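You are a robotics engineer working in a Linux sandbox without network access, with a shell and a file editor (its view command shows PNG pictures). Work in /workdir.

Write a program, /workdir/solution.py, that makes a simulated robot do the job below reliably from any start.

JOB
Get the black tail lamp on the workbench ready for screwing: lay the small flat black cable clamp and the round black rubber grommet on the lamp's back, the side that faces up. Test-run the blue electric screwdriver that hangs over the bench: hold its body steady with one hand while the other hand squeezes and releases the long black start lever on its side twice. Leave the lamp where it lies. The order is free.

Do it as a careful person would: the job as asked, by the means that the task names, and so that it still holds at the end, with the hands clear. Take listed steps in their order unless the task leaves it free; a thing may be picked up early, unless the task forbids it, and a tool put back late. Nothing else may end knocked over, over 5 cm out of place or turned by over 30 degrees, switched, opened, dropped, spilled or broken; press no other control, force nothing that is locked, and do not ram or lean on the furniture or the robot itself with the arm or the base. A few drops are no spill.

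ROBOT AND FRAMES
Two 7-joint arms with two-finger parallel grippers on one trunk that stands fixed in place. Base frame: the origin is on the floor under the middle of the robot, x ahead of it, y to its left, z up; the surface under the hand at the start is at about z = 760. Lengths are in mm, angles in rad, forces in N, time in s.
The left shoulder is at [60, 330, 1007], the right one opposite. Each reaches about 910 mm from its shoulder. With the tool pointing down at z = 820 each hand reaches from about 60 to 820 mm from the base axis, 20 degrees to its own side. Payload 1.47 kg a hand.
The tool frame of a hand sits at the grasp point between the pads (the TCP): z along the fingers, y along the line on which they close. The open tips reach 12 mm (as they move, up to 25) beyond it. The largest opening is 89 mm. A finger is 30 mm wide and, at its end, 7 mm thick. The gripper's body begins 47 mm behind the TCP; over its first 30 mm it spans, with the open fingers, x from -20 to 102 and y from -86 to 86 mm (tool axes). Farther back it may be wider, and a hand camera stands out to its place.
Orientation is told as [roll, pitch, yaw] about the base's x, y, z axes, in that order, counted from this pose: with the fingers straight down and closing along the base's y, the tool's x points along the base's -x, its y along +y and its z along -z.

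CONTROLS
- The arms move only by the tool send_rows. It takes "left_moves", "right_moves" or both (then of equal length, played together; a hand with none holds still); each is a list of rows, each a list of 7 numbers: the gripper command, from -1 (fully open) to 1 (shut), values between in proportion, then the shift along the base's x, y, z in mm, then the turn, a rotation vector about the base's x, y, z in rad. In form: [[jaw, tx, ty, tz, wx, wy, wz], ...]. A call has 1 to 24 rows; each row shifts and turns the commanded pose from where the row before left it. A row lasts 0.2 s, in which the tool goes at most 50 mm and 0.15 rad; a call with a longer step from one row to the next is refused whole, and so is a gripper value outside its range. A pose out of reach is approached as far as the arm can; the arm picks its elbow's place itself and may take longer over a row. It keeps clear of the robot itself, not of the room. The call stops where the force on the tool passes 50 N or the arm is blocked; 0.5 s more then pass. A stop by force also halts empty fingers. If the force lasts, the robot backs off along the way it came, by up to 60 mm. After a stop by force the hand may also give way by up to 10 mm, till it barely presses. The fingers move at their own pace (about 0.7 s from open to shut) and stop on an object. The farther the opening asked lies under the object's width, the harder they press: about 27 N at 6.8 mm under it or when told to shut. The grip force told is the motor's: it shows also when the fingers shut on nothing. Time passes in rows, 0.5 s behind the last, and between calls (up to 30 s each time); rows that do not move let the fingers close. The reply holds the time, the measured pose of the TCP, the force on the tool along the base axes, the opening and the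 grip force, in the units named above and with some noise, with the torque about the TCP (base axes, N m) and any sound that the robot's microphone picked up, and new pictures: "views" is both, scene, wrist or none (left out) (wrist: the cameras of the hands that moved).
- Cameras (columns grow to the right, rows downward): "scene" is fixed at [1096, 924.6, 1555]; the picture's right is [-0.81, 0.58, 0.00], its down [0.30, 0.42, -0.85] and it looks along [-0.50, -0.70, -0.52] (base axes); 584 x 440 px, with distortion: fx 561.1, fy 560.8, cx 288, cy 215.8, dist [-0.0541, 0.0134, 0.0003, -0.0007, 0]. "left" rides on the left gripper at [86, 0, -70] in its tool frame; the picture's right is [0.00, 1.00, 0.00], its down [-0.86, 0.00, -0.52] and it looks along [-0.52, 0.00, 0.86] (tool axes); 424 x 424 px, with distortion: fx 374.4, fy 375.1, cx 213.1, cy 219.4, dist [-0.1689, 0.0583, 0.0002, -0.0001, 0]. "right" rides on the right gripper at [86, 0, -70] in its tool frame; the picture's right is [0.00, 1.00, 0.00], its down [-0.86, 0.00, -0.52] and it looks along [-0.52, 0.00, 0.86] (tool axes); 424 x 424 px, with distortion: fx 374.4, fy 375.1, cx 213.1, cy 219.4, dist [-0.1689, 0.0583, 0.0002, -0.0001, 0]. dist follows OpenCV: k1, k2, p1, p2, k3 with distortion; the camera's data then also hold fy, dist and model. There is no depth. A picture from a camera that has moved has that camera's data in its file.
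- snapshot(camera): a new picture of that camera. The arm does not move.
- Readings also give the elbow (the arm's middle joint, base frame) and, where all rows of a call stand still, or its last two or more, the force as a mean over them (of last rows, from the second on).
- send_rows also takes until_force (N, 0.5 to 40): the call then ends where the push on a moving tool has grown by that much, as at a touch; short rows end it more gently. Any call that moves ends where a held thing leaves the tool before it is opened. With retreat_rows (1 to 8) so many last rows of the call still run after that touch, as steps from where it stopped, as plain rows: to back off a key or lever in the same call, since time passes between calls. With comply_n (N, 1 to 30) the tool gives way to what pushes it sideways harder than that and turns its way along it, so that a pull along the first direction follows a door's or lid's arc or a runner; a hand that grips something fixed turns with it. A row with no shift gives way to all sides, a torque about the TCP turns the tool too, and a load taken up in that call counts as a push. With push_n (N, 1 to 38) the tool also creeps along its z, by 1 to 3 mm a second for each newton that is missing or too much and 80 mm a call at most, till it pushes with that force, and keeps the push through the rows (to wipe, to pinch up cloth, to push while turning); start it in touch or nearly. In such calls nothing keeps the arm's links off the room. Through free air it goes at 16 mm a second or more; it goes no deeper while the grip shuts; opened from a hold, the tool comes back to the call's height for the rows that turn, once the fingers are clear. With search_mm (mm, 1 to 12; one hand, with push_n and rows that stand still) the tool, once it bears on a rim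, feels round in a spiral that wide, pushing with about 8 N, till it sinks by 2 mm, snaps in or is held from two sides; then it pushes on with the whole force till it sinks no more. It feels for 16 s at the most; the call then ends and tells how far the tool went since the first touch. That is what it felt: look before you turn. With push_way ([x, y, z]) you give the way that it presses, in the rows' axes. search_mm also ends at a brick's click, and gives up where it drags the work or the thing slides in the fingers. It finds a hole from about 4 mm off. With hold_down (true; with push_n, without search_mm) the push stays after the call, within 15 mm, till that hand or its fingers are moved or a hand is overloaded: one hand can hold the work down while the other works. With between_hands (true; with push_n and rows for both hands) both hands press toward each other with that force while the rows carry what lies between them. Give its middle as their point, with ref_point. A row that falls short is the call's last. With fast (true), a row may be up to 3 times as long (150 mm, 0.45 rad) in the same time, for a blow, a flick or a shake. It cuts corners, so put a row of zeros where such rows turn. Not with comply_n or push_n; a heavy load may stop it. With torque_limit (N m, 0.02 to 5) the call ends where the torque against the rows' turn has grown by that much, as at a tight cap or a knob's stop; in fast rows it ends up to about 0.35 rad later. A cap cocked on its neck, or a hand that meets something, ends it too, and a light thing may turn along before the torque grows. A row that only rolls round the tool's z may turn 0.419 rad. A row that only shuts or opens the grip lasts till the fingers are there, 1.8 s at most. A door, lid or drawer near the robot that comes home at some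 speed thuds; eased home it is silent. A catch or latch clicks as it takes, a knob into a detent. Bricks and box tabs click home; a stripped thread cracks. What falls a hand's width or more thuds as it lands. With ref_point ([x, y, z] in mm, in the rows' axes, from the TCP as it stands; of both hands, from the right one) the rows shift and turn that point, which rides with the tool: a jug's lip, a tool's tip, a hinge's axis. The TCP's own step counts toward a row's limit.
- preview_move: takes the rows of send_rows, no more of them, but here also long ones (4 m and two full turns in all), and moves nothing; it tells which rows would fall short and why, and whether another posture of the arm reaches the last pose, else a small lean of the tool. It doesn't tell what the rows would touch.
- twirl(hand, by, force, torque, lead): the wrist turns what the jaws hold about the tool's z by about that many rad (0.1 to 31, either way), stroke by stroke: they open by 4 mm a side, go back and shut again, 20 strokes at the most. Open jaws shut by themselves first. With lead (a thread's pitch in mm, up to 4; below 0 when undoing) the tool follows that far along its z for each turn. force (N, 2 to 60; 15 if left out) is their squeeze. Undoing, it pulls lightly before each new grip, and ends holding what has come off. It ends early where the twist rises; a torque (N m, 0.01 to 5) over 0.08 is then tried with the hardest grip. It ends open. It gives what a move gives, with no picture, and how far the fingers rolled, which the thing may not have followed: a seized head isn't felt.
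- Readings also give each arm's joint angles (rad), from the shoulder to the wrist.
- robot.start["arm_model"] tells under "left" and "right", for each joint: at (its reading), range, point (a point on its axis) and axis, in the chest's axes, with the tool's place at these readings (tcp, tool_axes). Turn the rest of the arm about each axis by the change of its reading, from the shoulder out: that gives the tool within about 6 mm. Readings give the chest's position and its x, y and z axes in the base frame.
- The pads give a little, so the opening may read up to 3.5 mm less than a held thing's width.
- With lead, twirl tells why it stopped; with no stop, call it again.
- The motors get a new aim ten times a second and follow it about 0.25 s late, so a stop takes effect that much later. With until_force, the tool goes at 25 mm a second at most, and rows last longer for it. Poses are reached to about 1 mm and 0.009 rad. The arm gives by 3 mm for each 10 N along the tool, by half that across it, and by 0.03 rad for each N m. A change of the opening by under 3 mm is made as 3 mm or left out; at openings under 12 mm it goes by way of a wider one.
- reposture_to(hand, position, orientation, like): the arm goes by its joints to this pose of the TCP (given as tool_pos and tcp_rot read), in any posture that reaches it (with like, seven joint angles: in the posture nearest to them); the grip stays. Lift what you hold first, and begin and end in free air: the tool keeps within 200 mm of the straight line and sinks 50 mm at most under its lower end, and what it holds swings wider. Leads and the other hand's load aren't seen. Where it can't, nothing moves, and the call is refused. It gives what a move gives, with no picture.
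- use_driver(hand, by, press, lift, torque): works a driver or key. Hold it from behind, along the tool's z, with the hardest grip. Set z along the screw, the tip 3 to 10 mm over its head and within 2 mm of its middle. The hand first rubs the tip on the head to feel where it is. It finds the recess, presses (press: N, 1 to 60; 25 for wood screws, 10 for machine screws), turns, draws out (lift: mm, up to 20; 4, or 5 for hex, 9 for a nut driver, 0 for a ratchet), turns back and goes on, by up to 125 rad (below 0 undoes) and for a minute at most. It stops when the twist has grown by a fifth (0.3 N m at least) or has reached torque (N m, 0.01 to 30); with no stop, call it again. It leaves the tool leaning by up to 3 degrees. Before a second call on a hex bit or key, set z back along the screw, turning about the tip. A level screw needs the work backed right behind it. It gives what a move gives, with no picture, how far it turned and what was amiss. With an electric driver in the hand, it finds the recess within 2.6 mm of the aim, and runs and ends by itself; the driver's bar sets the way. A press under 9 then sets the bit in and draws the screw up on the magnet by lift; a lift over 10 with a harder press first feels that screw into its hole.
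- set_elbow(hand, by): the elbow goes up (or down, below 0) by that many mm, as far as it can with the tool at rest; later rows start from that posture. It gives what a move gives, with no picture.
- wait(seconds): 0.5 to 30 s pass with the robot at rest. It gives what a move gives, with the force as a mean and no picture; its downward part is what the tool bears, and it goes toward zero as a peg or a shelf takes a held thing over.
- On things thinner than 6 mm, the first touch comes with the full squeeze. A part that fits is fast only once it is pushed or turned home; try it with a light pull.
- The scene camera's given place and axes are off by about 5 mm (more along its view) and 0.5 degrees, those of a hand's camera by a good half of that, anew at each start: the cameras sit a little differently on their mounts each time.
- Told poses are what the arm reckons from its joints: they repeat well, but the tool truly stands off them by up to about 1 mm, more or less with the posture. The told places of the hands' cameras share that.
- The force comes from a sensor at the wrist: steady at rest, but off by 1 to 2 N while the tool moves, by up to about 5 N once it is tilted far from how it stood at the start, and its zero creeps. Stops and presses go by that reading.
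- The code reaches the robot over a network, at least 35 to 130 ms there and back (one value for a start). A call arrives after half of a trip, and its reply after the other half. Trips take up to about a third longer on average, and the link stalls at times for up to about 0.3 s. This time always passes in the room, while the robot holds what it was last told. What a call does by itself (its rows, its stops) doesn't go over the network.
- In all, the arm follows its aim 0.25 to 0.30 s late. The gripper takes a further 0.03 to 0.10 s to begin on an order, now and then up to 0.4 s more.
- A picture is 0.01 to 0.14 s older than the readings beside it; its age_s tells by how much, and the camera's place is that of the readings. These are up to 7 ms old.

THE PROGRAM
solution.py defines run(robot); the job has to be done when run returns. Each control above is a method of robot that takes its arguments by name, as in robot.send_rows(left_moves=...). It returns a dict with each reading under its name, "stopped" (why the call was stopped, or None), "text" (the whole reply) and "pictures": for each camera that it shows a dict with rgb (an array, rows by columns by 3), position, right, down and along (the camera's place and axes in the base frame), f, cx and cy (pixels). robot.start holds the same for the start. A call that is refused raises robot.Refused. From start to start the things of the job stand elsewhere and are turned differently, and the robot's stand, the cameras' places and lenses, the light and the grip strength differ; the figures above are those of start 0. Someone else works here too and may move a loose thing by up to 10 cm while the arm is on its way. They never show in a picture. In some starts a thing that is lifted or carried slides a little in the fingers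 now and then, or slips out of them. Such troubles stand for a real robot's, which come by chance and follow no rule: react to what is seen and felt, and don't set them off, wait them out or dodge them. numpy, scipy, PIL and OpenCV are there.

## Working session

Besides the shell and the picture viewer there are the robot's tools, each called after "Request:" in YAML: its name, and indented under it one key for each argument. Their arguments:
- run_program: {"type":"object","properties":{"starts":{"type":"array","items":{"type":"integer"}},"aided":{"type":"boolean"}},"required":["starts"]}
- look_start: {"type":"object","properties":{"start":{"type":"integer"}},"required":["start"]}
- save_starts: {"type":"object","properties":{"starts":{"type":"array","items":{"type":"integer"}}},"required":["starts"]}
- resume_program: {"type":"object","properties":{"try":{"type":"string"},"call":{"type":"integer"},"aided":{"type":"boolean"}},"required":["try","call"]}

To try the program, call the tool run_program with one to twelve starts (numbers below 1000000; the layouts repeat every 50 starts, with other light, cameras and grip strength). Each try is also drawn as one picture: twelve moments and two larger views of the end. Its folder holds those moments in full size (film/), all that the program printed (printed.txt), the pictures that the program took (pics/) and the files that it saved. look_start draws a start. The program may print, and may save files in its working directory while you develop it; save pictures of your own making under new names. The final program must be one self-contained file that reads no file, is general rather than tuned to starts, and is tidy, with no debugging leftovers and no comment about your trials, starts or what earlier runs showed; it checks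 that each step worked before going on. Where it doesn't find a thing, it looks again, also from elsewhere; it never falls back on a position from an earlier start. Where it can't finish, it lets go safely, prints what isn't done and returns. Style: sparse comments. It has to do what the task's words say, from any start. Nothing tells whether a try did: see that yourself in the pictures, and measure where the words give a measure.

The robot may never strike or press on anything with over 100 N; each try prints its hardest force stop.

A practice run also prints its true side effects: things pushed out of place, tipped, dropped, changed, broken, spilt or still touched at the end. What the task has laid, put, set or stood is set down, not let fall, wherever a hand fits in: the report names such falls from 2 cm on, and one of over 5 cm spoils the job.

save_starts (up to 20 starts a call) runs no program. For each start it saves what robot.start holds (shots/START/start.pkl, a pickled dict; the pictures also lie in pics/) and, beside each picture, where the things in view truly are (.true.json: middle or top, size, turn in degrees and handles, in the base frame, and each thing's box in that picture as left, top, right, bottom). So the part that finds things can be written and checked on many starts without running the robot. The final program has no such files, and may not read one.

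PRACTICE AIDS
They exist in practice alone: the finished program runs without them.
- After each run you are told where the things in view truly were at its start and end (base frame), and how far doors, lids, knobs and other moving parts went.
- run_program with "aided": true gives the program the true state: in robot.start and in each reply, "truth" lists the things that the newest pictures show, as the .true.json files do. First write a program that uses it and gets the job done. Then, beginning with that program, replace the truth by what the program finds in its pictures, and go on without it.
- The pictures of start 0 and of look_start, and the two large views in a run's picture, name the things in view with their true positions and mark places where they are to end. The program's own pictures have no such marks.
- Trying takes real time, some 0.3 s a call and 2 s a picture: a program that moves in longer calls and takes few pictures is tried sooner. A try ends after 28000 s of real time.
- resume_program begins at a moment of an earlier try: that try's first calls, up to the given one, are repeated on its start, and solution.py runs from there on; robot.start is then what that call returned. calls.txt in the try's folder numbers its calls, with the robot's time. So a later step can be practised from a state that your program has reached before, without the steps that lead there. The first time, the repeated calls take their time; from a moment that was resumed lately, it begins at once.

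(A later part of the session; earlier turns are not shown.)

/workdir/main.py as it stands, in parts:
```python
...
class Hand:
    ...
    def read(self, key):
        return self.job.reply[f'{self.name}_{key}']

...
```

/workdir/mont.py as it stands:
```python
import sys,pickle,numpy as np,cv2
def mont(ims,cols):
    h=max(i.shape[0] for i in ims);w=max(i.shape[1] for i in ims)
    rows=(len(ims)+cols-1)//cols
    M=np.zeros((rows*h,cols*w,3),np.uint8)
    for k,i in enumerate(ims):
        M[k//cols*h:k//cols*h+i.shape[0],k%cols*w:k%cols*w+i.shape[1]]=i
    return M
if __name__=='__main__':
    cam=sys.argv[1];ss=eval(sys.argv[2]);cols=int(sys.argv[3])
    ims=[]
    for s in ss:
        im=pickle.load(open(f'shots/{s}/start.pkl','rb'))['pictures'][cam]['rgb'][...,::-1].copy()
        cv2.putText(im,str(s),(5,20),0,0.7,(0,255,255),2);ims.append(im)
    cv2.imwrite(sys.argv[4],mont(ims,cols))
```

```bash
cd /workdir && sed -n 420,1100p main.py
```

```text
        for second in blue_patches(views[1]):
            across = [np.eye(3) - np.outer(ray, ray) for ray, _ in (first, second)]
            point = np.linalg.lstsq(sum(across), sum(a @ v.place() for a, v in zip(across, views)), rcond=None)[0]
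            found.append((point, -max(sleeve_misfit(v, point, *p) for v, p in zip(views, (first, second)))))
    found = ranked(found)
    return found[0][0] if found and found[0][1] > -1.5 else None


def lever_heading(views, sleeve):
    """The way the lever stands out, from where it and the label beside it cover the blue."""
    angles = np.radians(np.arange(0, 360, 2))
    normals = np.array([unit(a) for a in angles])
    skin = sleeve + SLEEVE_RADIUS * normals[:, None] + np.outer(np.linspace(-14, 14, 9), [0, 0, 1])
    votes = np.zeros(len(angles))
    for view in views:
        toward = (view.place() - sleeve) * [1, 1, 0]
        facing = normals @ toward / np.linalg.norm(toward)
        votes += np.clip(facing - 0.35, 0, 1) * (0.5 - sample(view.blue, view.project(skin)).mean(1))
    covered = np.abs(wrap(angles[None] - angles[:, None] + np.radians(33))) <= np.radians(53)
    return float(wrap(angles[np.argmax(covered @ votes)]))


# The arms

class Hand:
    LEVEL_POSTURE = [0.2, -0.7, 0.0, 2.8, 2.2, 0.6, -2.3]
    DOWN_POSTURE = [0.8, -0.5, -0.3, 1.9, -0.2, 1.6, -2.6]

    def __init__(self, job, name):
        self.job, self.name = job, name
        self.side = 1 if name == 'left' else -1
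        self.shoulder = np.array([60.0, 330.0 * self.side, 0.0])
        self.asked = OPEN
        self.mount = np.zeros(3)
        self.holding = None

    def read(self, key):
        return self.job.reply[f'{self.name}_{key}']

    @property
    def position(self):
        return np.array(self.read('tool_pos'))

    @property
    def axes(self):
        return Rotation.from_euler('xyz', self.read('tcp_rot')).as_matrix() @ DOWN

    @property
    def tips(self):
        return self.position[2] - tip_reach(self.read('opening'))

    def bearing(self, point):
        return np.arctan2(point[1] - self.shoulder[1], point[0] - self.shoulder[0])

    def yaw_at(self, point, swing):
        """Yaw for a swing of the wrist, counted from its stop with the camera toward the shoulder."""
        return self.bearing(point) + self.side * swing

    def swing(self, point, yaw):
        return (self.side * (yaw - self.bearing(point)) + 0.6) % (2 * np.pi) - 0.6

    @property
    def yaw(self):
        return self.yaw_at(self.position, self.swing(self.position, np.arctan2(-self.axes[1, 0], -self.axes[0, 0])))

    def grips(self, width):
        return abs(self.read('opening') - width) < max(4, width / 5) and self.read('gripper_force') > 5

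    def send(self, steps, **options):
        jaw = float(np.clip(1 - 2 * self.asked / OPEN, -1, 1))
        rows = [[jaw, *map(float, step)] for step in steps]
        for i in range(0, len(rows), 24):
            self.job.reply = self.job.robot.send_rows(**{self.name + '_moves': rows[i:i + 24]}, **options)
            if self.job.reply['stopped']:
                break
        return self.job.reply['stopped']

    def follow(self, path, **options):
        poses = [(self.position, self.axes)] + path
        return self.send([np.r_[b[0] - a[0], Rotation.from_matrix(b[1] @ a[1].T).as_rotvec()]
                          for a, b in zip(poses, poses[1:])], **options)

    def straight(self, position, axes, step):
        start, start_axes = self.position, self.axes
        turn = Rotation.from_matrix(axes @ start_axes.T).as_rotvec()
        n = int(max(np.linalg.norm(position - start) / step, np.linalg.norm(turn) / 0.12)) + 1
        return [(start + (position - start) * k / n, Rotation.from_rotvec(turn * k / n).as_matrix() @ start_axes)
                for k in range(1, n + 1)]

    def arrive(self, path):
        stopped = self.follow(path)
        if stopped:
            raise Trouble(f'the {self.name} arm stopped: {stopped}')
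        position, axes = path[-1]
        if np.linalg.norm(self.position - position) > 2.5:
            self.follow(self.straight(position, axes, 20))
        if np.linalg.norm(self.position - position) > 6 or Rotation.from_matrix(self.axes @ axes.T).magnitude() > 0.06:
            raise Trouble(f'the {self.name} arm fell short of {np.round(position)}')

    def move(self, position, axes=None, step=40):
        self.arrive(self.straight(np.asarray(position, float), self.axes if axes is None else axes, step))

    def feel(self, position, axes, step, force):
        """Move until a touch; tells whether there was one."""
        return bool(self.follow(self.straight(np.asarray(position, float), axes, step), until_force=force))

    def set_opening(self, opening, rows=3):
        self.asked = opening
        self.send([np.zeros(6)] * rows)

    def reposture(self, position, axes, posture):
        with warnings.catch_warnings():
            warnings.simplefilter('ignore')
            angles = Rotation.from_matrix(axes @ DOWN).as_euler('xyz').tolist()
        self.job.reply = self.job.robot.reposture_to(hand=self.name, position=[float(x) for x in position],
                                                     orientation=angles, like=posture)

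    def travel(self, position, yaw):
        """Go with the fingers down, above the bench's clutter and clear of the screwdriver."""
        here, there = np.r_[self.position, self.yaw], np.r_[position, yaw]
        for back in (0, 50, 100, 150, 200):
            limit = max(here[0], there[0]) - back
            corners = [here] + [np.r_[min(p[0], limit), p[1], max(p[2], CARRY), p[3]] for p in (here, there)] + [there]
            stops = []
            for a, b in zip(corners, corners[1:]):
                n = int(np.ceil(max(np.linalg.norm((b - a)[:3]) / 40, abs(b[3] - a[3]) / 0.125)))
                stops += [a + (b - a) * k / n for k in range(1, n + 1)]
            stops = np.array(stops + [there])
            if self.job.driver_room(stops[:, [0, 1, 3]]).min() > 15:
                break
        self.arrive([(stop[:3], turn_z(stop[3]) @ DOWN) for stop in stops])

    def rise(self):
        if self.position[2] < CARRY - 3:
            self.move([*self.position[:2], CARRY], step=20)

    def park(self):
        spot = np.array([270, 520 * self.side, BENCH + 330])
        if np.linalg.norm(self.position - spot) > 20:
            self.rise()
            self.travel(spot, self.yaw_at(spot, 0.5))

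    def look(self):
        picture = self.job.robot.snapshot(camera=self.name)['pictures'][self.name]
        return View(picture, self.axes, self.read('opening'), self.mount)

    def orbit(self, target, z, swings, offset):
        """Views of the target from all round."""
        centre = np.array([*target[:2], 0.0])
        for _ in range(4):
            centre += (self.shoulder - centre) * max(0, 1 - (665 - offset) / gap(centre, self.shoulder))
            if self.job.driver is not None:
                away = (centre - self.job.driver) * [1, 1, 0]
                centre += away * max(0, (145 + offset) / np.linalg.norm(away) - 1)
        if self.swing(self.position, self.yaw) > np.mean(swings):
            swings = swings[::-1]
        views = []
        for swing in swings:
            yaw = self.yaw_at(centre, swing)
            self.travel(centre - offset * unit(yaw) + [0, 0, z], yaw)
            views.append(self.look())
        return views


class Job:
    SURVEYS = [[(350, 200, 370), (350, -200, 370)], [(420, 90, 330), (400, -300, 330)],
               [(420, 330, 330), (420, -70, 330)], [(290, 250, 400), (290, -250, 400)]]

    def __init__(self, robot):
        self.robot, self.reply = robot, robot.start
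        self.left, self.right = Hand(self, 'left'), Hand(self, 'right')
        self.hands = (self.left, self.right)
        self.driver = self.lamp = self.relief = None
        self.survey, self.surveys_done = [], 0
        self.squeezes = 0
        self.laid, self.bad_spots = {}, []

    def other(self, hand):
        return self.right if hand is self.left else self.left

    def driver_room(self, poses):
        if self.driver is None:
            return np.full(len(poses), 100.0)
        return np.linalg.norm(spread(HAND_PLAN, poses) - self.driver[:2], axis=-1).min(1) - SLEEVE_RADIUS

    # The screwdriver

    def face_ahead(self, pan=0.0, lift=0.0):
        for hand, spot, heading in ((self.left, [430, 270], -0.5), (self.right, [440, -160], 0.65)):
            pose = np.r_[spot, BENCH + 290 + lift], level_axes(heading + pan, 0.2)
            if hand.axes[0, 2] > 0.3 or hand.axes[2, 0] > 0.5:
                hand.move(*pose)
            else:
                hand.reposture(*pose, Hand.LEVEL_POSTURE)

    def find_driver(self):
        seen = {hand: [hand.look()] for hand in self.hands}
        for pan, lift in ((0, 0), (0.4, 30), (-0.4, 30), (0, 100)):
            self.face_ahead(pan, lift)
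            for hand in self.hands:
                seen[hand].append(hand.look())
                hand.mount[1] = seen[hand][-1].mount[1] = finger_offset(seen[hand])
            views = [seen[hand][-1] for hand in self.hands]
            sleeve = spot_sleeve(views)
            if sleeve is not None:
                self.driver = sleeve
                return lever_heading(views, sleeve), seen
        raise Trouble('the screwdriver was not found')

    def driver_poses(self, lever):
        """Which hand holds the barrel and which takes sleeve and lever, with their poses."""
        across = wrap(lever + np.pi / 2) if np.cos(lever + np.pi / 2) > 0 else wrap(lever - np.pi / 2)
        presser = self.right if across > 0 else self.left
        hold_axes = level_axes(across + presser.side * np.pi / 2, 0.22)
        press_axes = level_axes(across, 0.2)
        hold = self.driver - [0, 0, 48] - 11 * hold_axes[:, 2]
        press = self.driver - [0, 0, 6] - 11 * press_axes[:, 2] + 2.4 * unit(lever)
        return (self.other(presser), hold, hold_axes), (presser, press, press_axes)

    def test_driver(self):
        lever, seen = self.find_driver()
        for hand, position, axes in self.driver_poses(lever):
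            hand.move(position - 120 * axes[:, 2] + [0, 0, 20], axes)
            seen[hand].append(hand.look())
            hand.mount[1] = seen[hand][-1].mount[1] = finger_offset(seen[hand])
        views = [seen[hand][-1] for hand in self.hands]
        sleeve = spot_sleeve(views)
        if sleeve is None:
            raise Trouble('the screwdriver was lost from sight')
        self.driver, lever = sleeve, lever_heading(views, sleeve)
        (holder, hold, hold_axes), (presser, press, press_axes) = self.driver_poses(lever)
        try:
            self.straddle(holder, hold, hold_axes, 55)
            holder.set_opening(0)
            if not holder.grips(27):
                raise Trouble("the hand did not get hold of the screwdriver's body")
            self.straddle(presser, press, press_axes, 58)
            self.squeeze_twice(holder, presser)
        finally:
            for hand, position, axes in ((presser, press, press_axes), (holder, hold, hold_axes)):
                hand.set_opening(58)
                if gap(hand.position, position) < 90:
                    hand.move(position - 100 * axes[:, 2], axes, step=20)
            for hand in self.hands:
                hand.asked = OPEN
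            self.face_ahead()

    def straddle(self, hand, position, axes, opening):
        hand.asked = opening
        hand.move(position - 60 * axes[:, 2], axes)
        if hand.feel(position, axes, 5, 12) or np.linalg.norm(hand.position - position) > 5:
            raise Trouble(f'the {hand.name} hand could not get round the screwdriver')

    def squeeze_twice(self, holder, presser):
        for _ in range(4):
            if not holder.grips(27):
                raise Trouble('the hold on the screwdriver was lost')
            presser.set_opening(0, rows=4)
            heard, width = str(self.reply.get('heard', '')), presser.read('opening')
            presser.set_opening(50, rows=4)
            if presser.read('opening') < 42:
                raise Trouble('the fingers did not come off the lever')
            if 'click' in heard + str(self.reply.get('heard', '')):
                self.squeezes += 1
            elif 30 < width < 37:
                presser.move(presser.position - [0, 0, 3])
            else:
                raise Trouble('the fingers missed the lever')
            if self.squeezes == 2:
                return
        raise Trouble('the lever did not click')

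    # The bench

    def look_over_bench(self):
        spots = self.SURVEYS[self.surveys_done % len(self.SURVEYS)]
        self.surveys_done += 1
        for hand, spot in zip(self.hands, spots):
            spot = np.add(spot, [0, 0, BENCH])
            if hand.axes[2, 2] > -0.95:
                hand.reposture(spot, DOWN, Hand.DOWN_POSTURE)
            else:
                if hand.side * hand.position[1] > 400:
                    self.other(hand).park()
                hand.rise()
                hand.travel(spot, hand.yaw_at(spot, max(0.2, hand.swing(spot, 0))))
        self.survey = [hand.look() for hand in self.hands]

    def hand_for(self, *points):
        hand = min(self.hands, key=lambda h: max(gap(p, h.shoulder) for p in points))
        self.other(hand).park()
        return hand

    def find_lamp(self):
        for _ in self.SURVEYS:
            found = spot_lamp(self.survey, (500, 0), (280, 500)) if self.survey else []
            if found and found[0][1] > 0.4:
                self.lamp = found[0][0]
                return
            self.look_over_bench()
        raise Trouble('the lamp was not found')

    def inspect_lamp(self, hand):
        self.relief = None
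        for _ in range(3):
            views = hand.orbit(self.lamp, BENCH + 210, np.linspace(0.4, 5.2, 6), 15)
            found = ranked([fit_lamp(views, self.lamp)] + spot_lamp(views, self.lamp, (200, 200))[:1])
            pose, score = fit_lamp(views, found[0][0], (5, 2.5), align=True)
            moved, self.lamp = gap(pose, self.lamp), pose
            if score < 0.35:
                self.survey = []
                self.find_lamp()
                self.other(hand).park()
            elif moved < 35:
                hand.mount = views[0].mount
                self.relief = Relief(views, pose, BACK, pose)
                for x, y, radius, height in POSTS:
                    self.relief.add(posed(ring(radius, height) + [x, y, 0], pose, BACK))
                return views
        raise Trouble('the lamp could not be made out from close by')

    def guesses(self, part):
        """Likely places of the part, from ever new looks over the bench."""
        tried = []
        for _ in range(len(self.SURVEYS) + 1):
            found = spot_part(self.survey, part, (500, 0), (280, 500)) if self.survey else []
            for pose, score in found[:2]:
                if score > 0.42 and all(gap(pose, other) > 15 for other in tried):
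                    tried.append(pose)
                    yield pose
            self.look_over_bench()

    def find_part(self, part):
        for pose in self.guesses(part):
            for _ in range(3):
                hand = self.hand_for(pose, self.lamp)
                if self.relief is None:
                    self.inspect_lamp(hand)
                views = hand.orbit(pose, BENCH + 165, np.linspace(0.4, 4.0, 4), 0)
                found = spot_part(views[-1:], part, pose, (140, 140), 4)
                if not found or found[0][1] < 0.3:
                    found = spot_part(views, part, pose, (140, 140), 4)
                if not found:
                    break
                better, score = fit_part(views, part, found[0][0], (4, 2), align=True)
                moved, pose = gap(better, pose), better
                if moved < 25 and score > 0.45:
                    hand.mount = views[0].mount
                    return hand, pose, views
                if found[0][1] < 0.45:
                    break
        raise Trouble(f'the {part.name} was not found')

    def usable(self, hand, poses):
        swings = np.array([hand.swing(pose, pose[2]) for pose in poses])
        poses[:, 2] = [hand.yaw_at(pose, swing) for pose, swing in zip(poses, swings)]
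        return (swings > 0.25) & (swings < 4.5) & (self.driver_room(poses) > 22), swings

    def plan_grip(self, hand, part, pose, views):
        relief = Relief(views, pose, BENCH + 3, self.lamp)
        relief.remove(posed(part.shape, pose), 4)
        relief.add(posed(LAMP, self.lamp))
        plans = []
        for grip in part.grips:
            for play in (14, 8):
                slides = np.tile([0, -part.slide / 2, part.slide / 2, -part.slide, part.slide], 2)
                yaws = pose[2] + grip.turn + np.repeat([0, np.pi], 5)
                poses = np.array([[*(pose[:2] - slide * unit(yaw)[:2]), yaw] for slide, yaw in zip(slides, yaws)])
                fine, swings = self.usable(hand, poses)
                room = relief.hand_room(poses, grip.width + play, BENCH + grip.lift)
                marks = np.minimum(room, 7) - 0.3 * np.abs(slides) - 0.2 * swings + 0.15 * play - 0.15 * grip.width
                plans += [((poses[i], grip, play, slides[i], room[i]), marks[i]) for i in np.flatnonzero(fine)]
        if not plans:
            raise Trouble(f'no way to take the {part.name}')
        return ranked(plans)[0][0]

    def pick(self, part):
        hand, pose, views = self.find_part(part)
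        spot, grip, play, slide, room = self.plan_grip(hand, part, pose, views)
        hand.asked = grip.width + play
        axes, reach = turn_z(spot[2]) @ DOWN, tip_reach(hand.asked)
        hand.travel([*spot[:2], CARRY], spot[2])
        for tips in (BENCH + 45, BENCH + 6):
            if on_mat([hand.look()], posed(part.shape, pose), 4) < 0.1 and room > 3:
                raise Trouble(f'the {part.name} has moved')
            if hand.feel([*spot[:2], tips + reach], axes, 5, 8):
                raise Trouble(f'the fingers met something on the way to the {part.name}')
        if not hand.feel([*spot[:2], BENCH - 5 + reach], axes, 1, 3):
            raise Trouble('the bench was not felt')
        floor = hand.tips
        hand.move([*spot[:2], floor + grip.lift + tip_reach(grip.width)], axes)
        hand.set_opening(0)
        if not hand.grips(grip.width):
            raise Trouble(f'the grip missed the {part.name}')
        hand.holding = part
        if room < 2:
            self.relief = None
        hand.rise()
        held = posed(part.shape, [slide, 0, pose[2] - spot[2]], 0)
        return hand, grip, held

    def plan_spot(self, hand, part, grip, held):
        poses, marks = self.rate_spots(hand, grip, held)
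        for bad in self.bad_spots:
            marks -= 12 * (np.linalg.norm(poses[:, :2] - bad[:2], axis=1) < 12)
        waiting = [p for p in PARTS if p is not part and p.name not in self.laid]
        if waiting:
            marks = marks + 1.5 * np.minimum(self.room_left(poses, marks, held, waiting[0]) - marks, 0)
        return poses[np.argmax(marks)], marks.max()

    def rate_spots(self, hand, grip, held):
        """Hand poses over the lamp's back, marked by the room round the part and the fingers."""
        places = posed(plane((0, -4), (28, 56), 2, 0).reshape(-1, 3), self.lamp)
        poses = np.array([[x, y, yaw] for yaw in np.radians(np.arange(0, 360, 15)) for x, y, _ in places])
        if hand is not None:
            poses = poses[self.usable(hand, poses)[0]]
        body = np.vstack([held[cv2.convexHull(held[:, :2].astype(np.float32), returnPoints=False)[:, 0]]])
        body = np.vstack([body, (body + np.roll(body, 1, 0)) / 2])
        body = np.vstack([body.mean(0) + share * (body - body.mean(0)) for share in (1, 0.6, 0.2)])
        room = np.minimum(self.relief.room(body, poses, BACK + 1),
                          self.relief.hand_room(poses, grip.width + 7, BACK + grip.lift + 1.5))
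        inland = ndimage.distance_transform_edt(self.relief.mask(posed(lamp_outline(9, 0), self.lamp)))
        margin = sample(inland.astype(np.float32), self.relief.pixels(spread(body, poses))).min(1)
        marks = np.minimum(room, 6) + 0.2 * np.clip(room - 6, 0, 10) + 0.15 * np.minimum(margin, 15)
        return poses, marks - np.maximum(4 - margin, 0) - 100 * (margin < 1)

    def room_left(self, poses, marks, held, part):
        """For each of the best poses, the mark of the best spot that it leaves for the other part."""
        grip = part.grips[0]
        later, later_marks = self.rate_spots(None, grip, posed(part.shape, [0, 0, -grip.turn], 0))
        keep = np.argsort(-later_marks)[:3000]
        later, later_marks = later[keep], later_marks[keep]
        c, s = np.cos(later[:, 2:]), np.sin(later[:, 2:])
        left = np.full(len(poses), -100.0)
        for i in np.argsort(-marks)[:3000:3]:
            d = spread(held, poses[i:i + 1]) - later[:, None, :2]
            x = np.abs(c * d[..., 0] + s * d[..., 1]) - 15
            y = np.abs(c * d[..., 1] - s * d[..., 0]) - grip.width / 2 - 11
            room = np.maximum(x, y).min(1)
            left[i] = np.minimum(later_marks, np.minimum(room, 6) + 0.2 * np.clip(room - 6, 0, 10) + 2.2).max()
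        return left

    def put(self, hand, part, grip, held):
        for _ in range(4):
            if self.relief is None:
                self.inspect_lamp(hand)
            spot, _ = self.plan_spot(hand, part, grip, held)
            axes, reach = turn_z(spot[2]) @ DOWN, tip_reach(grip.width)
            hand.travel([*spot[:2], CARRY + 10], spot[2])
            pose, score = fit_lamp([hand.look()], self.lamp, (8, 3))
            if gap(pose, self.lamp) > 7 or abs(pose[2] - self.lamp[2]) > 0.12 or score < 0.2:
                self.relief = None
                continue
            rest = BACK + grip.lift + reach
            touched = hand.feel([*spot[:2], rest + 14], axes, 5, 5) or hand.feel([*spot[:2], rest - 5], axes, 1, 2.5)
            if not hand.grips(grip.width):
                raise Trouble(f'the {part.name} slipped out of the fingers')
            if touched and hand.position[2] < rest + 8:
                hand.set_opening(grip.width + 7)
                hand.holding = None
                self.laid[part.name] = posed(held, spot, BACK)
                self.relief = None
                hand.move(hand.position + [0, 0, 30], step=8)
                hand.rise()
                hand.asked = OPEN
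                return
            self.bad_spots.append(spot)
            hand.rise()
        raise Trouble(f'no free place for the {part.name} on the lamp')

    def lay_parts(self):
        self.look_over_bench()
        self.find_lamp()
        for part in PARTS:
            for _ in range(3):
                try:
                    hand, grip, held = self.pick(part)
                    self.put(hand, part, grip, held)
                    self.inspect_lamp(hand)
                    for points in self.laid.values():
                        self.relief.add(points)
                    break
                except Trouble as trouble:
                    print(trouble)
                    self.survey = []
                    for hand in self.hands:
                        hand.set_opening(max(hand.read('opening') + 8, 20))
                        hand.rise()
                        hand.asked = OPEN
        for hand in self.hands:
            hand.park()


def run(robot):
    job = Job(robot)
    job.test_driver()
    job.lay_parts()
```

```bash
cd /workdir && cat devtail.py && cat t2.py && cat dat.py && cat show.py && ls runs
```

```text
# ---- development only
import pickle as _pk, time as _tm, traceback as _tb
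_LOG = {'views': [], 'ev': []}
_T = {}
def _fmt(x):
    if isinstance(x, (tuple, list)): return '(' + ' '.join(_fmt(i) for i in x[:6]) + ')'
    if isinstance(x, np.ndarray): return str(np.round(x, 2).tolist()) if x.size < 7 else 'arr'
    if isinstance(x, (float, np.floating)): return f'{x:.2f}'
    if isinstance(x, Hand): return x.name
    if isinstance(x, View): return 'v'
    if isinstance(x, dict): return 'dict'
    return str(x)[:20]
class _Proxy:
    def __init__(s, r): s.r = r; s.start = r.start; s.Refused = r.Refused; s.n = 0; s.f = open('trace.txt', 'w'); s.note(r.start)
    def say(s, *a): print(*a, file=s.f, flush=True)
    def note(s, rep):
        for t in rep.get('truth') or []: _T[t['name']] = t
    def __getattr__(s, name):
        def call(**kw):
            rep = getattr(s.r, name)(**kw); s.n += 1; s.note(rep)
            if name in ('send_rows', 'reposture_to'):
                h = kw.get('hand') or ('left' if 'left_moves' in kw else 'right')
                s.say(f"  #{s.n} t{rep['t']} {h[0]} n{len(kw.get(h+'_moves', []))} uf{kw.get('until_force','-')} p{rep[h+'_tool_pos']} F{rep[h+'_force']} o{rep[h+'_opening']} g{rep[h+'_gripper_force']}", rep['stopped'] or '', rep.get('heard', ''))
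            return rep
        return call
_run = run
def run(robot):
    P = _Proxy(robot)
    oi = View.__init__
    def vi(self, picture, axes, opening, mount):
        self.idx = len(_LOG['views'])
        _LOG['views'].append(dict(pic=dict(picture), axes=axes, opening=opening, mount=np.array(mount), call=P.n, truth=dict(_T)))
        P.say(f'  view {self.idx}')
        oi(self, picture, axes, opening, mount)
    View.__init__ = vi
    def trace(owner, name):
        fn = owner[name] if isinstance(owner, dict) else getattr(owner, name)
        def w(*a, **k):
            try: out = fn(*a, **k)
            except Exception as e:
                P.say(name, 'RAISED', repr(e)); raise
            idx = [v.idx for x in (a + (out if isinstance(out, tuple) else (out,))) if isinstance(x, list) for v in x if isinstance(v, View)]
            if name not in ('fit_lamp', 'fit_part') or k.get('align') or len(a) > 2 and name == 'fit_lamp':
                P.say(name, idx, _fmt(out), _fmt(a[0][0].mount) if k.get('align') else '')
                _LOG['ev'].append((name, idx, out if name in ('fit_lamp', 'fit_part') else None))
            if name == 'plan_spot': _LOG['ev'].append(('spot', a[0].relief.top.astype(np.float32), a[0].lamp, out, a[3].width, a[4]))
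            return out
        if isinstance(owner, dict): owner[name] = w
        else: setattr(owner, name, w)
    for n in ('fit_lamp', 'fit_part', 'spot_lamp', 'spot_part', 'spot_sleeve', 'lever_heading', 'finger_offset', 'on_back'):
        if n in globals(): trace(globals(), n)
    for n in ('plan_grip', 'plan_spot', 'pick', 'put', 'inspect_lamp', 'test_driver'): trace(Job, n)
    try: _run(P)
    except Exception: _tb.print_exc()
    finally:
        _LOG['truth'] = dict(_T); _pk.dump(_LOG, open('log.pkl', 'wb'))
        for n in ('black tail lamp', 'black cable clamp', 'rubber grommet'):
            if n in _T: P.say('TRUE', n, _T[n]['centre'], _T[n]['yaw'], _T[n]['tilt'])
from dat import *
from main import *
import time
def V(p): return View(p,p['tcp'][1],p['opening'],np.zeros(3))
def err(p,L,mod=360): return (p[:2]-L['centre'][:2]).round(1).tolist()+[int(round((np.degrees(p[2])-L['yaw']+mod/2)%mod-mod/2))]
for s in sets():
    D=get(s); d=D['pics']; T=D['truth']
    sur=[V(d['sur_l']),V(d['sur_r'])]
    t=time.time(); f=spot_lamp(sur,(500,0),(280,500)); L=T['black tail lamp']
    print(s,'lamp',[(err(p,L),round(float(sc),2)) for p,sc in f[:3]],round(time.time()-t,1))
    vs=[V(d[f'lampg{k}']) for k in range(4)]
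    p,sc=fit_lamp(vs,f[0][0]); p,sc=fit_lamp(vs,p,(5,2.5),align=True); print('    orbit',err(p,L),round(sc,2),vs[0].mount.round(1),round(post_shade(vs,p,2.5),2))
    o=[finger_offset([V(d[k+h]) for k in ('sur','far','near')]) for h in ('_l','_r')]
    for k in ('far','near'):
        vs=[V(d[k+'_l']),V(d[k+'_r'])]
        for v,x in zip(vs,o): v.mount[1]=x
        c=spot_sleeve(vs); print('    ',k,np.round(o,1),(c-T['electric screwdriver']['centre']).round(1),np.degrees(lever_heading(vs,c)).round())
import glob,pickle,re,numpy as np,cv2
from mont import mont
def sets():
    out={}
    for f in sorted(glob.glob('runs/*/data.pkl')): out[int(re.search(r'start(\d+)',f).group(1))]=f
    return dict(sorted(out.items()))
def get(s): return pickle.load(open(sets()[s],'rb'))
def gam(im,g=0.6): return (255*(im/255.)**g).astype(np.uint8)
def lab(im,t): im=np.ascontiguousarray(im); cv2.putText(im,str(t),(5,15),0,0.5,(255,255,0),1); return im
def save(f,ims,cols): cv2.imwrite(f,mont(ims,cols)[...,::-1])
import sys,cv2,numpy as np
from mont import mont
out,cols,sc,gam=sys.argv[1],int(sys.argv[2]),float(sys.argv[3]),float(sys.argv[4])
ims=[]
for f in sys.argv[5:]:
    im=cv2.imread(f); im=cv2.resize(im,None,fx=sc,fy=sc,interpolation=cv2.INTER_CUBIC)
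    im=(255*(im/255.)**gam).astype(np.uint8)
    cv2.putText(im,f.split('/')[-1][:-4],(5,15),0,0.5,(0,255,255),1);ims.append(im)
cv2.imwrite(out,mont(ims,cols))
003_start0
004_start3
005_start0
006_start0
006_start1
006_start2
006_start23
006_start26
006_start3
```

```bash
cd /workdir && python - <<'E'
s=open('main.py').read()
s=s.replace("np.radians(33))","np.radians(26))")
s=s.replace("self.driver - [0, 0, 48]","self.driver - [0, 0, 46]").replace("self.driver - [0, 0, 6]","self.driver - [0, 0, 4]")
s=s.replace("found[0][1] > 0.4:\n                self.lamp","found[0][1] > 0.6:\n                self.lamp").replace("if score < 0.35:","if score < 0.6:")
open('main.py','w').write(s)
E
python t2.py 2>&1 | grep -E "far|near"; cat main.py devtail.py > solution.py
```

```text
     far [-1.3  0.7] [ -1.3  -0.8 -20.3] -42.0
     near [-1.3  0.7] [ -0.4  -1.2 -20.9] -46.0
     far [-2.1  0.5] [ -1.9   0.9 -19. ] -38.0
     near [-2.1  0.5] [ -1.1   0.2 -18.2] -40.0
     far [ 2.6 -1.6] [  0.5   1.6 -25.8] -40.0
     near [ 2.6 -1.6] [ -0.8   2.1 -22.5] -42.0
     far [-0.9 -1.4] [  2.6  -2.7 -23.4] -38.0
     near [-0.9 -1.4] [  2.   -2.3 -23.5] -46.0
     far [-0.4 -0.1] [ -4.2  -0.2 -18.5] -42.0
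     near [-0.4 -0.1] [ -1.   -1.7 -20. ] -48.0
     far [-1.2 -2.7] [  3.   -0.7 -20.8] -34.0
     near [-1.2 -2.7] [  1.1   0.4 -20.8] -38.0
```

Request:
run_program:
  starts: [0]
  aided: true

```text
start 0: the program ran to its end; ended at 197 s after 116 calls; force stops 0; side effects: none; picture: runs/007_start0/film.png
truly, at the start (base frame, mm): rubber grommet middle [401.0, -56.0, 769.0], turned 53.0 degrees; black tail lamp middle [562.0, 271.0, 784.0], turned -40.0 degrees; black cable clamp middle [566.0, 141.0, 763.0], turned 100.0 degrees; electric screwdriver middle [733.0, 120.0, 944.0], turned -95.0 degrees; driver start lever middle [747.0, 108.0, 927.0], turned to -0.0 degrees (shut 0.0, open 4.0); direction switch middle [739.0, 136.0, 971.0], slid to 0.0 (shut 0.0, open 7.0)
truly, at the end (base frame, mm): rubber grommet middle [570.0, 296.0, 803.0], turned 114.0 degrees; black tail lamp middle [562.0, 271.0, 784.0], turned -40.0 degrees; black cable clamp middle [556.0, 263.0, 797.0], turned -135.0 degrees; electric screwdriver middle [732.0, 120.0, 944.0], turned -95.0 degrees; driver start lever middle [745.0, 107.0, 926.0], turned to -0.0 degrees (shut 0.0, open 4.0); green start button middle [220.0, 593.0, 767.0], slid to -0.0 (shut 0.0, open 4.0); red stop button middle [165.0, 593.0, 767.0], slid to -0.0 (shut 0.0, open 4.0); belt speed dial middle [95.0, 593.0, 769.0], turned to 0.0 degrees (shut 0.0, open 120.0)
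truly, parts that move: driver start lever turns from 0 (shut) to 4 (open) degrees: -0 at the start, -0 to 4 on the way, -0 at the end; direction switch slides from 0 (shut) to 7 (open) mm: 0 at the start, 0 to 0 on the way, 0 at the end; torque ring turns from 0 (shut) to 180 (open) degrees: 90 at the start, 90 to 90 on the way, 90 at the end; driver bit turns from 0 (shut) to 360 (open) degrees: 0 at the start, 0 to 22073.9 on the way, 22073.9 at the end; tool drawer slides from 0 (shut) to 270 (open) mm: 0 at the start, 0 to 0 on the way, 0 at the end; green start button slides from 0 (shut) to 4 (open) mm: -0 at the start, -0 to -0 on the way, -0 at the end; red stop button slides from 0 (shut) to 4 (open) mm: -0 at the start, -0 to -0 on the way, -0 at the end; belt speed dial turns from 0 (shut) to 120 (open) degrees: 0 at the start, 0 to 0 on the way, 0 at the end
```

View /workdir/runs/007_start0/film.png

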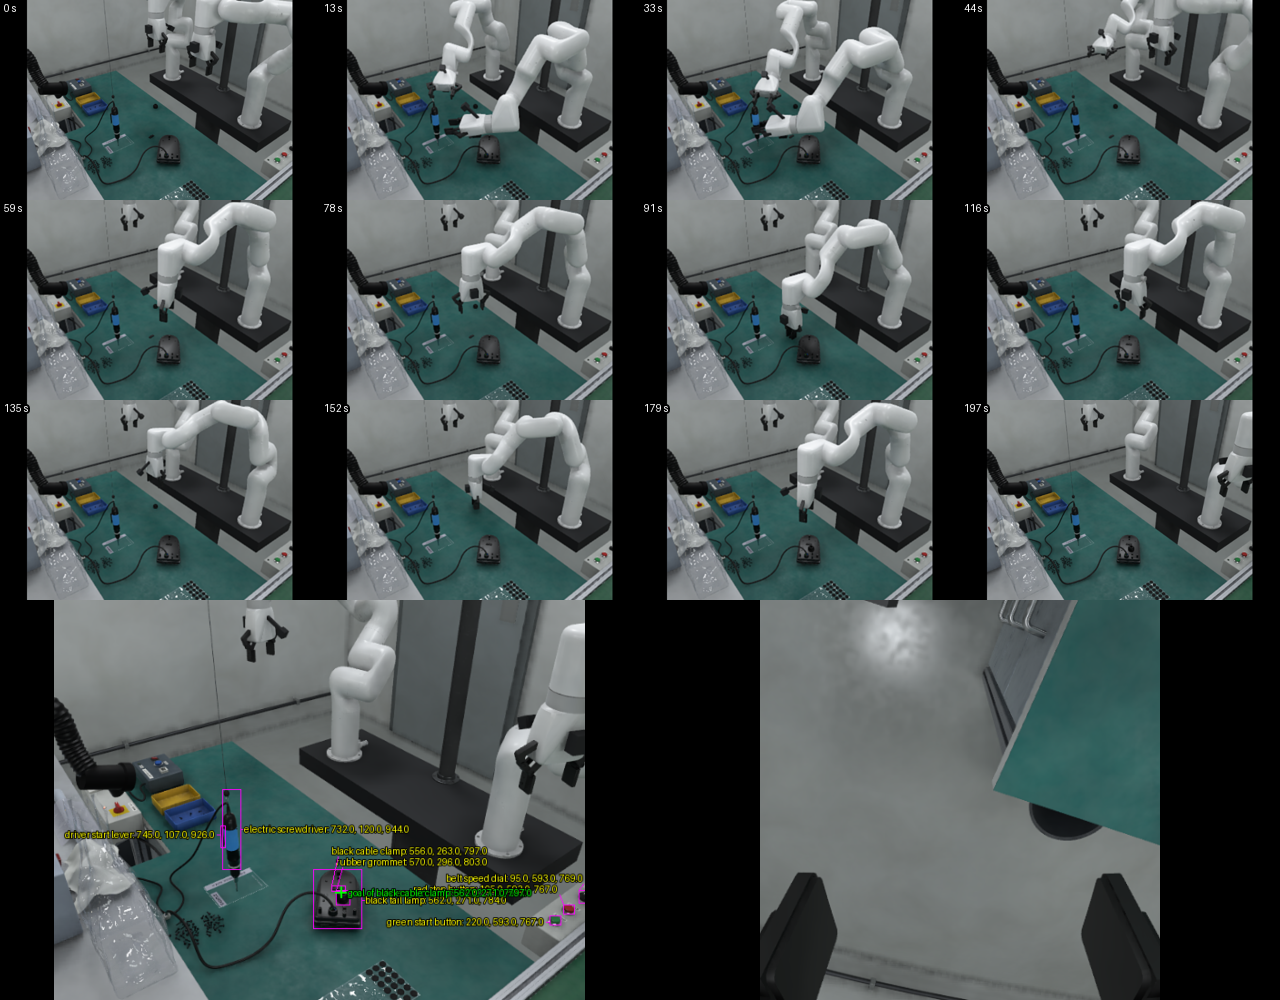

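```bash
cd /workdir && cut -c1-170 runs/007_start0/trace.txt | grep -v "^  view"
```

```text
  #3 t3.6 l n0 uf- p[430.1, 270.2, 1050.3] F[-1.1, 3.2, 2.2] o88.8 g0.1  
  #4 t7.0 r n0 uf- p[439.7, -160.2, 1049.7] F[-0.6, 0.6, -1.3] o88.8 g0.1  
finger_offset [0, 2] -1.43 
finger_offset [1, 3] 0.68 
spot_sleeve [2, 3] [731.95, 119.53, 923.41] 
lever_heading [2, 3] -0.73 
  #7 t9.2 l n7 uf- p[636.8, 205.0, 925.0] F[-1.4, 2.2, 1.7] o88.8 g0.0  
finger_offset [0, 2, 4] -1.27 
  #9 t11.5 r n8 uf- p[648.7, 22.5, 964.8] F[-0.8, 0.4, -0.8] o88.8 g0.1  
finger_offset [1, 3, 5] 0.68 
spot_sleeve [4, 5] [732.6, 118.42, 923.27] 
lever_heading [4, 5] -0.80 
  #11 t12.5 l n2 uf- p[684.6, 168.5, 893.2] F[-1.3, 2.9, 1.4] o54.8 g0.0  
  #12 t15.7 l n13 uf12 p[724.7, 125.5, 880.3] F[-1.2, 2.7, 1.4] o54.8 g0.1  
  #13 t17.3 l n3 uf- p[724.9, 125.8, 880.1] F[-1.2, 2.7, 1.8] o27.3 g27.3  
  #14 t19.1 r n2 uf- p[684.2, 68.1, 933.4] F[-0.3, 0.4, -0.9] o58.0 g0.1  
  #15 t22.3 r n13 uf12 p[727.1, 108.8, 921.9] F[-0.8, 0.4, -1.3] o58.0 g0.2  
  #16 t24.1 r n4 uf- p[726.3, 109.3, 921.8] F[-3.3, 1.2, -0.9] o32.3 g27.2  click
  #17 t26.5 r n4 uf- p[726.4, 109.8, 921.7] F[-0.9, 0.4, -0.7] o49.6 g0.1  
  #18 t28.3 r n4 uf- p[726.2, 109.8, 921.8] F[-1.3, 1.2, -0.6] o32.3 g27.0  click
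  #19 t30.1 r n4 uf- p[727.2, 110.2, 921.9] F[-0.7, 0.6, -1.1] o49.6 g0.1  
  #20 t31.5 r n3 uf- p[727.0, 110.2, 921.7] F[-0.9, 0.2, -1.2] o57.5 g0.2  
  #21 t33.2 r n6 uf- p[655.6, 41.3, 941.8] F[-0.9, 0.5, -1.2] o57.5 g0.0  
  #22 t34.6 l n3 uf- p[724.7, 125.5, 879.7] F[-1.4, 2.3, 1.5] o57.5 g0.1  
  #23 t36.4 l n6 uf- p[657.2, 196.7, 902.0] F[-1.1, 2.4, 1.6] o57.5 g0.1  
  #24 t38.8 l n8 uf- p[430.5, 269.8, 1049.2] F[-0.8, 2.8, 2.0] o88.4 g0.1  
  #25 t41.0 r n8 uf- p[439.9, -160.9, 1048.8] F[-1.1, 0.5, -1.1] o88.4 g0.0  
test_driver [] None 
  #26 t44.2 l n0 uf- p[349.9, 200.1, 1130.3] F[0.2, -0.4, 0.0] o88.8 g0.0  
  #27 t47.9 r n0 uf- p[350.9, -200.3, 1130.8] F[0.1, 0.4, 0.5] o88.4 g0.0  
spot_lamp [6, 7] (([560.51, 270.91, 5.6] 1.32) ([562.57, 273.76, 8.7] 0.54) ([298.65, 2.89, 6.31] 0.29) ([302.78, -101.68, 6.34] 0.27) ([303.31, -97.65, 3.1] 0.27) ([300.
spot_part [6, 7] (([564.39, 141.02, 1.77] 0.69) ([406.8, -53.79, 0.59] 0.37) ([597.53, 360.95, 1.35] 0.37) ([591.09, 481.72, 0.02] 0.37) ([661.61, 314.72, 0.62] 0.35) ([5
  #30 t52.1 r n11 uf- p[268.5, -520.6, 1089.2] F[0.1, 0.3, 0.1] o88.4 g0.1  
  #31 t54.3 l n8 uf- p[546.0, 267.2, 969.4] F[-0.3, -0.3, 0.1] o88.4 g0.0  
  #33 t56.7 l n9 uf- p[555.4, 255.9, 970.2] F[-0.2, 0.0, -0.1] o88.4 g0.1  
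  #35 t59.2 l n9 uf- p[569.3, 258.8, 970.5] F[-0.1, -0.1, 0.0] o88.4 g0.1  
  #37 t61.6 l n9 uf- p[575.3, 272.2, 969.9] F[-0.2, -0.1, 0.0] o88.4 g0.0  
  #39 t64.1 l n9 uf- p[569.0, 283.7, 969.8] F[0.1, -0.3, -0.1] o88.4 g0.1  
  #41 t66.5 l n9 uf- p[555.6, 283.7, 969.9] F[0.0, -0.2, -0.1] o88.8 g0.0  
spot_lamp [8, 9, 10, 11, 12, 13] (([562.6, 270.47, 5.59] 1.25) ([673.66, 465.23, 1.71] 0.48) ([564.43, 271.97, 8.66] 0.47) ([664.28, 486.76, 4.8] 0.42) ([307.49, 362.62, 
fit_lamp [8, 9, 10, 11, 12, 13] ([562.61, 270.66, 5.59] 1.27) [-1.15, -1.76, 0.0]
inspect_lamp [8, 9, 10, 11, 12, 13] (v v v v v v) 
  #43 t72.1 l n13 uf- p[564.4, 141.3, 925.4] F[0.1, -0.1, 0.0] o88.4 g0.1  
  #45 t74.9 l n11 uf- p[564.2, 141.0, 925.0] F[-0.3, 0.0, 0.0] o88.4 g0.0  
  #47 t77.8 l n11 uf- p[563.9, 141.3, 925.3] F[0.0, -0.2, 0.0] o88.4 g0.0  
  #49 t80.6 l n11 uf- p[563.6, 141.0, 925.6] F[0.0, -0.2, 0.1] o88.4 g0.1  
spot_part [17] (([567.06, 140.62, 1.76] 0.89) ([544.96, 204.99, 1.8] 0.33) ([502.6, 232.31, 0.28] 0.32) ([626.63, 274.78, 2.42] 0.31)) 
fit_part [14, 15, 16, 17] ([566.56, 140.54, 1.75] 0.73) [-0.85, -1.62, 0.0]
plan_grip [14, 15, 16, 17] ([566.56, 140.54, 0.18] (1.57 11 0.80) 14 0.00 9.52) 
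  #51 t82.6 l n3 uf- p[567.1, 141.2, 899.6] F[0.0, -0.2, 0.1] o25.6 g0.1  
  #53 t86.0 l n14 uf8 p[567.5, 141.3, 829.3] F[-0.2, -0.1, 0.2] o25.6 g0.0  
  #55 t88.3 l n8 uf8 p[565.7, 140.1, 791.4] F[-0.2, -0.4, 0.3] o25.6 g0.1  
  #56 t90.3 l n12 uf3 p[566.3, 140.1, 785.7] F[-0.1, -0.3, 0.2] o25.6 g0.0 stopped in row 7 (left hand): the force on the tool changed by as much as was asked; the comman
  #57 t91.1 l n1 uf- p[566.9, 140.9, 786.8] F[-0.1, -0.2, 0.2] o25.6 g0.0  
  #58 t92.7 l n3 uf- p[566.9, 140.8, 786.8] F[-0.2, -0.3, 0.0] o11.1 g26.5  
  #59 t94.5 l n6 uf- p[566.9, 140.8, 900.0] F[0.0, -0.2, -0.1] o10.7 g26.9  
pick [] (left (1.57 11 0.80) arr) 
plan_spot [] ([556.24, 262.95, 2.36] 9.37) 
  #60 t100.4 l n19 uf- p[556.4, 263.0, 910.2] F[0.0, -0.3, 0.0] o10.7 g26.5  
fit_lamp [20] ([562.2, 270.65, 5.59] 1.30) 
  #62 t104.3 l n16 uf5 p[556.4, 263.2, 834.0] F[0.0, -0.1, 0.2] o10.7 g27.1  
  #63 t107.6 l n20 uf2.5 p[556.4, 263.0, 822.2] F[0.1, -0.3, 0.2] o10.7 g27.4 stopped in row 14 (left hand): the force on the tool changed by as much as was asked; the co
  #64 t109.0 l n3 uf- p[556.4, 263.0, 822.2] F[0.1, -0.1, 0.1] o18.1 g0.0  
  #65 t110.4 l n4 uf- p[556.3, 262.5, 852.5] F[-0.1, -0.3, 0.0] o18.1 g0.2  
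  #66 t111.6 l n3 uf- p[556.1, 263.2, 899.3] F[-0.1, -0.3, 0.2] o18.1 g0.1  
put [] None 
  #67 t116.0 l n19 uf- p[547.8, 266.4, 970.2] F[0.1, -0.2, 0.0] o88.8 g0.1  
  #69 t118.4 l n9 uf- p[557.2, 257.0, 969.7] F[-0.2, -0.2, 0.1] o88.8 g0.0  
  #71 t120.9 l n9 uf- p[571.2, 258.2, 969.6] F[-0.2, -0.2, -0.1] o88.8 g0.1  
  #73 t123.3 l n9 uf- p[578.4, 271.4, 970.1] F[-0.2, -0.3, 0.0] o88.8 g0.1  
  #75 t125.8 l n9 uf- p[570.7, 283.5, 970.1] F[-0.1, -0.4, 0.0] o88.8 g0.1  
  #77 t128.2 l n9 uf- p[557.7, 283.9, 970.6] F[-0.1, -0.3, 0.0] o88.8 g0.1  
spot_lamp [21, 22, 23, 24, 25, 26] (([562.51, 270.61, 5.59] 1.35) ([314.42, 357.8, 6.31] 0.49) ([564.21, 271.87, 8.65] 0.49) ([671.43, 463.96, 1.61] 0.47) ([664.82, 486.6
fit_lamp [21, 22, 23, 24, 25, 26] ([562.5, 270.7, 5.59] 1.27) [-1.24, -1.64, 0.0]
inspect_lamp [21, 22, 23, 24, 25, 26] (v v v v v v) 
spot_part [6, 7] (([403.65, -56.34, 0.08] 0.56) ([586.71, 352.82, 0.03] 0.34) ([648.12, 307.05, 0.01] 0.25) ([548.17, 208.34, 0.12] 0.22) ([505.38, 242.23, -0.18] 0.21) (
  #79 t134.9 l n17 uf- p[403.3, -56.7, 923.8] F[-0.1, -0.1, 0.1] o88.8 g0.1  
  #81 t137.8 l n11 uf- p[404.3, -57.1, 925.3] F[-0.1, -0.2, 0.0] o88.8 g0.1  
  #83 t140.7 l n11 uf- p[403.3, -55.5, 925.3] F[0.0, -0.3, 0.0] o88.8 g0.1  
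  #85 t143.5 l n11 uf- p[402.3, -56.8, 924.5] F[0.1, -0.4, 0.1] o88.8 g0.1  
spot_part [30] (([400.68, -56.24, 0.07] 0.94) ([336.13, -47.03, 0.52] 0.07) ([335.81, -23.63, 0.36] 0.04) ([335.93, -3.04, 0.32] 0.02)) 
fit_part [27, 28, 29, 30] ([401.08, -56.41, 0.14] 0.83) [-1.64, -1.59, 0.0]
plan_grip [27, 28, 29, 30] ([401.08, -56.41, -0.38] (2.62 28 3.00) 14 0.00 14.14) 
  #87 t145.4 l n2 uf- p[401.2, -55.9, 899.9] F[-0.2, -0.2, 0.0] o42.4 g0.1  
  #89 t149.1 l n15 uf8 p[401.2, -56.6, 830.1] F[0.0, -0.3, 0.2] o42.4 g0.1  
  #91 t151.6 l n9 uf8 p[401.5, -56.7, 789.7] F[-0.2, -0.2, 0.3] o42.4 g0.0  
  #92 t153.7 l n12 uf3 p[401.2, -56.4, 784.5] F[0.1, -0.2, 0.4] o42.4 g0.1 stopped in row 8 (left hand): the force on the tool changed by as much as was asked; the comman
  #93 t154.5 l n1 uf- p[401.1, -56.1, 788.6] F[-0.2, -0.4, 0.1] o42.4 g0.1  
  #94 t156.1 l n3 uf- p[401.1, -56.2, 788.7] F[-0.2, -0.4, 0.3] o25.2 g26.5  
  #95 t157.8 l n6 uf- p[401.5, -56.0, 899.7] F[0.0, -0.2, 0.0] o25.2 g27.3  
pick [] (left (2.62 28 3.00) arr) 
plan_spot [] ([570.08, 295.57, 0.79] 9.43) 
  #96 t161.4 l n12 uf- p[570.5, 295.9, 910.3] F[0.0, -0.4, 0.0] o24.4 g27.0  
fit_lamp [33] ([563.14, 271.81, 5.6] 1.14) 
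  #98 t165.1 l n15 uf5 p[570.5, 295.7, 834.9] F[-0.2, -0.2, 0.2] o24.4 g27.1  
  #99 t168.5 l n19 uf2.5 p[570.5, 295.3, 822.8] F[0.5, -0.2, 0.5] o24.4 g27.0 stopped in row 15 (left hand): the force on the tool changed by as much as was asked; the co
  #100 t170.1 l n3 uf- p[570.5, 295.3, 822.7] F[0.1, -0.1, 0.2] o35.3 g0.1  
  #101 t171.5 l n4 uf- p[570.9, 295.7, 852.6] F[-0.1, -0.1, 0.1] o35.3 g0.1  
  #102 t172.7 l n3 uf- p[570.1, 295.9, 900.4] F[0.1, -0.1, -0.2] o35.3 g0.0  
put [] None 
  #103 t174.6 l n6 uf- p[548.2, 265.7, 969.9] F[0.0, -0.3, 0.0] o88.8 g0.1  
  #105 t177.0 l n9 uf- p[558.2, 256.3, 969.7] F[-0.3, -0.1, -0.1] o88.8 g0.1  
  #107 t179.5 l n9 uf- p[571.4, 258.9, 969.3] F[0.0, -0.1, 0.1] o88.8 g0.0  
  #109 t181.9 l n9 uf- p[577.2, 270.5, 970.7] F[-0.2, -0.3, -0.1] o88.8 g0.0  
  #111 t184.4 l n9 uf- p[571.1, 283.8, 969.4] F[0.0, -0.1, 0.1] o88.8 g0.0  
  #113 t186.8 l n9 uf- p[556.7, 284.6, 970.1] F[-0.2, -0.2, -0.1] o88.8 g0.1  
spot_lamp [34, 35, 36, 37, 38, 39] (([562.53, 270.83, 5.59] 1.36) ([671.52, 465.68, 1.63] 0.50) ([564.26, 271.95, 8.66] 0.49) ([664.34, 488.58, 4.76] 0.42) ([619.51, 338.
fit_lamp [34, 35, 36, 37, 38, 39] ([562.59, 270.66, 5.59] 1.27) [-1.13, -1.74, 0.0]
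inspect_lamp [34, 35, 36, 37, 38, 39] (v v v v v v) 
  #115 t194.5 l n24 uf- p[335.5, 467.1, 1063.4] F[0.0, -0.2, -0.5] o88.8 g0.1  
  #116 t196.7 l n8 uf- p[270.8, 520.3, 1091.6] F[-0.1, -0.1, 0.2] o88.8 g0.0  
TRUE black tail lamp [562.0, 271.0, 784.0] -40.0 0
TRUE black cable clamp [556.0, 263.0, 797.0] -135.0 0
TRUE rubber grommet [570.0, 296.0, 803.0] 114.0 0
```

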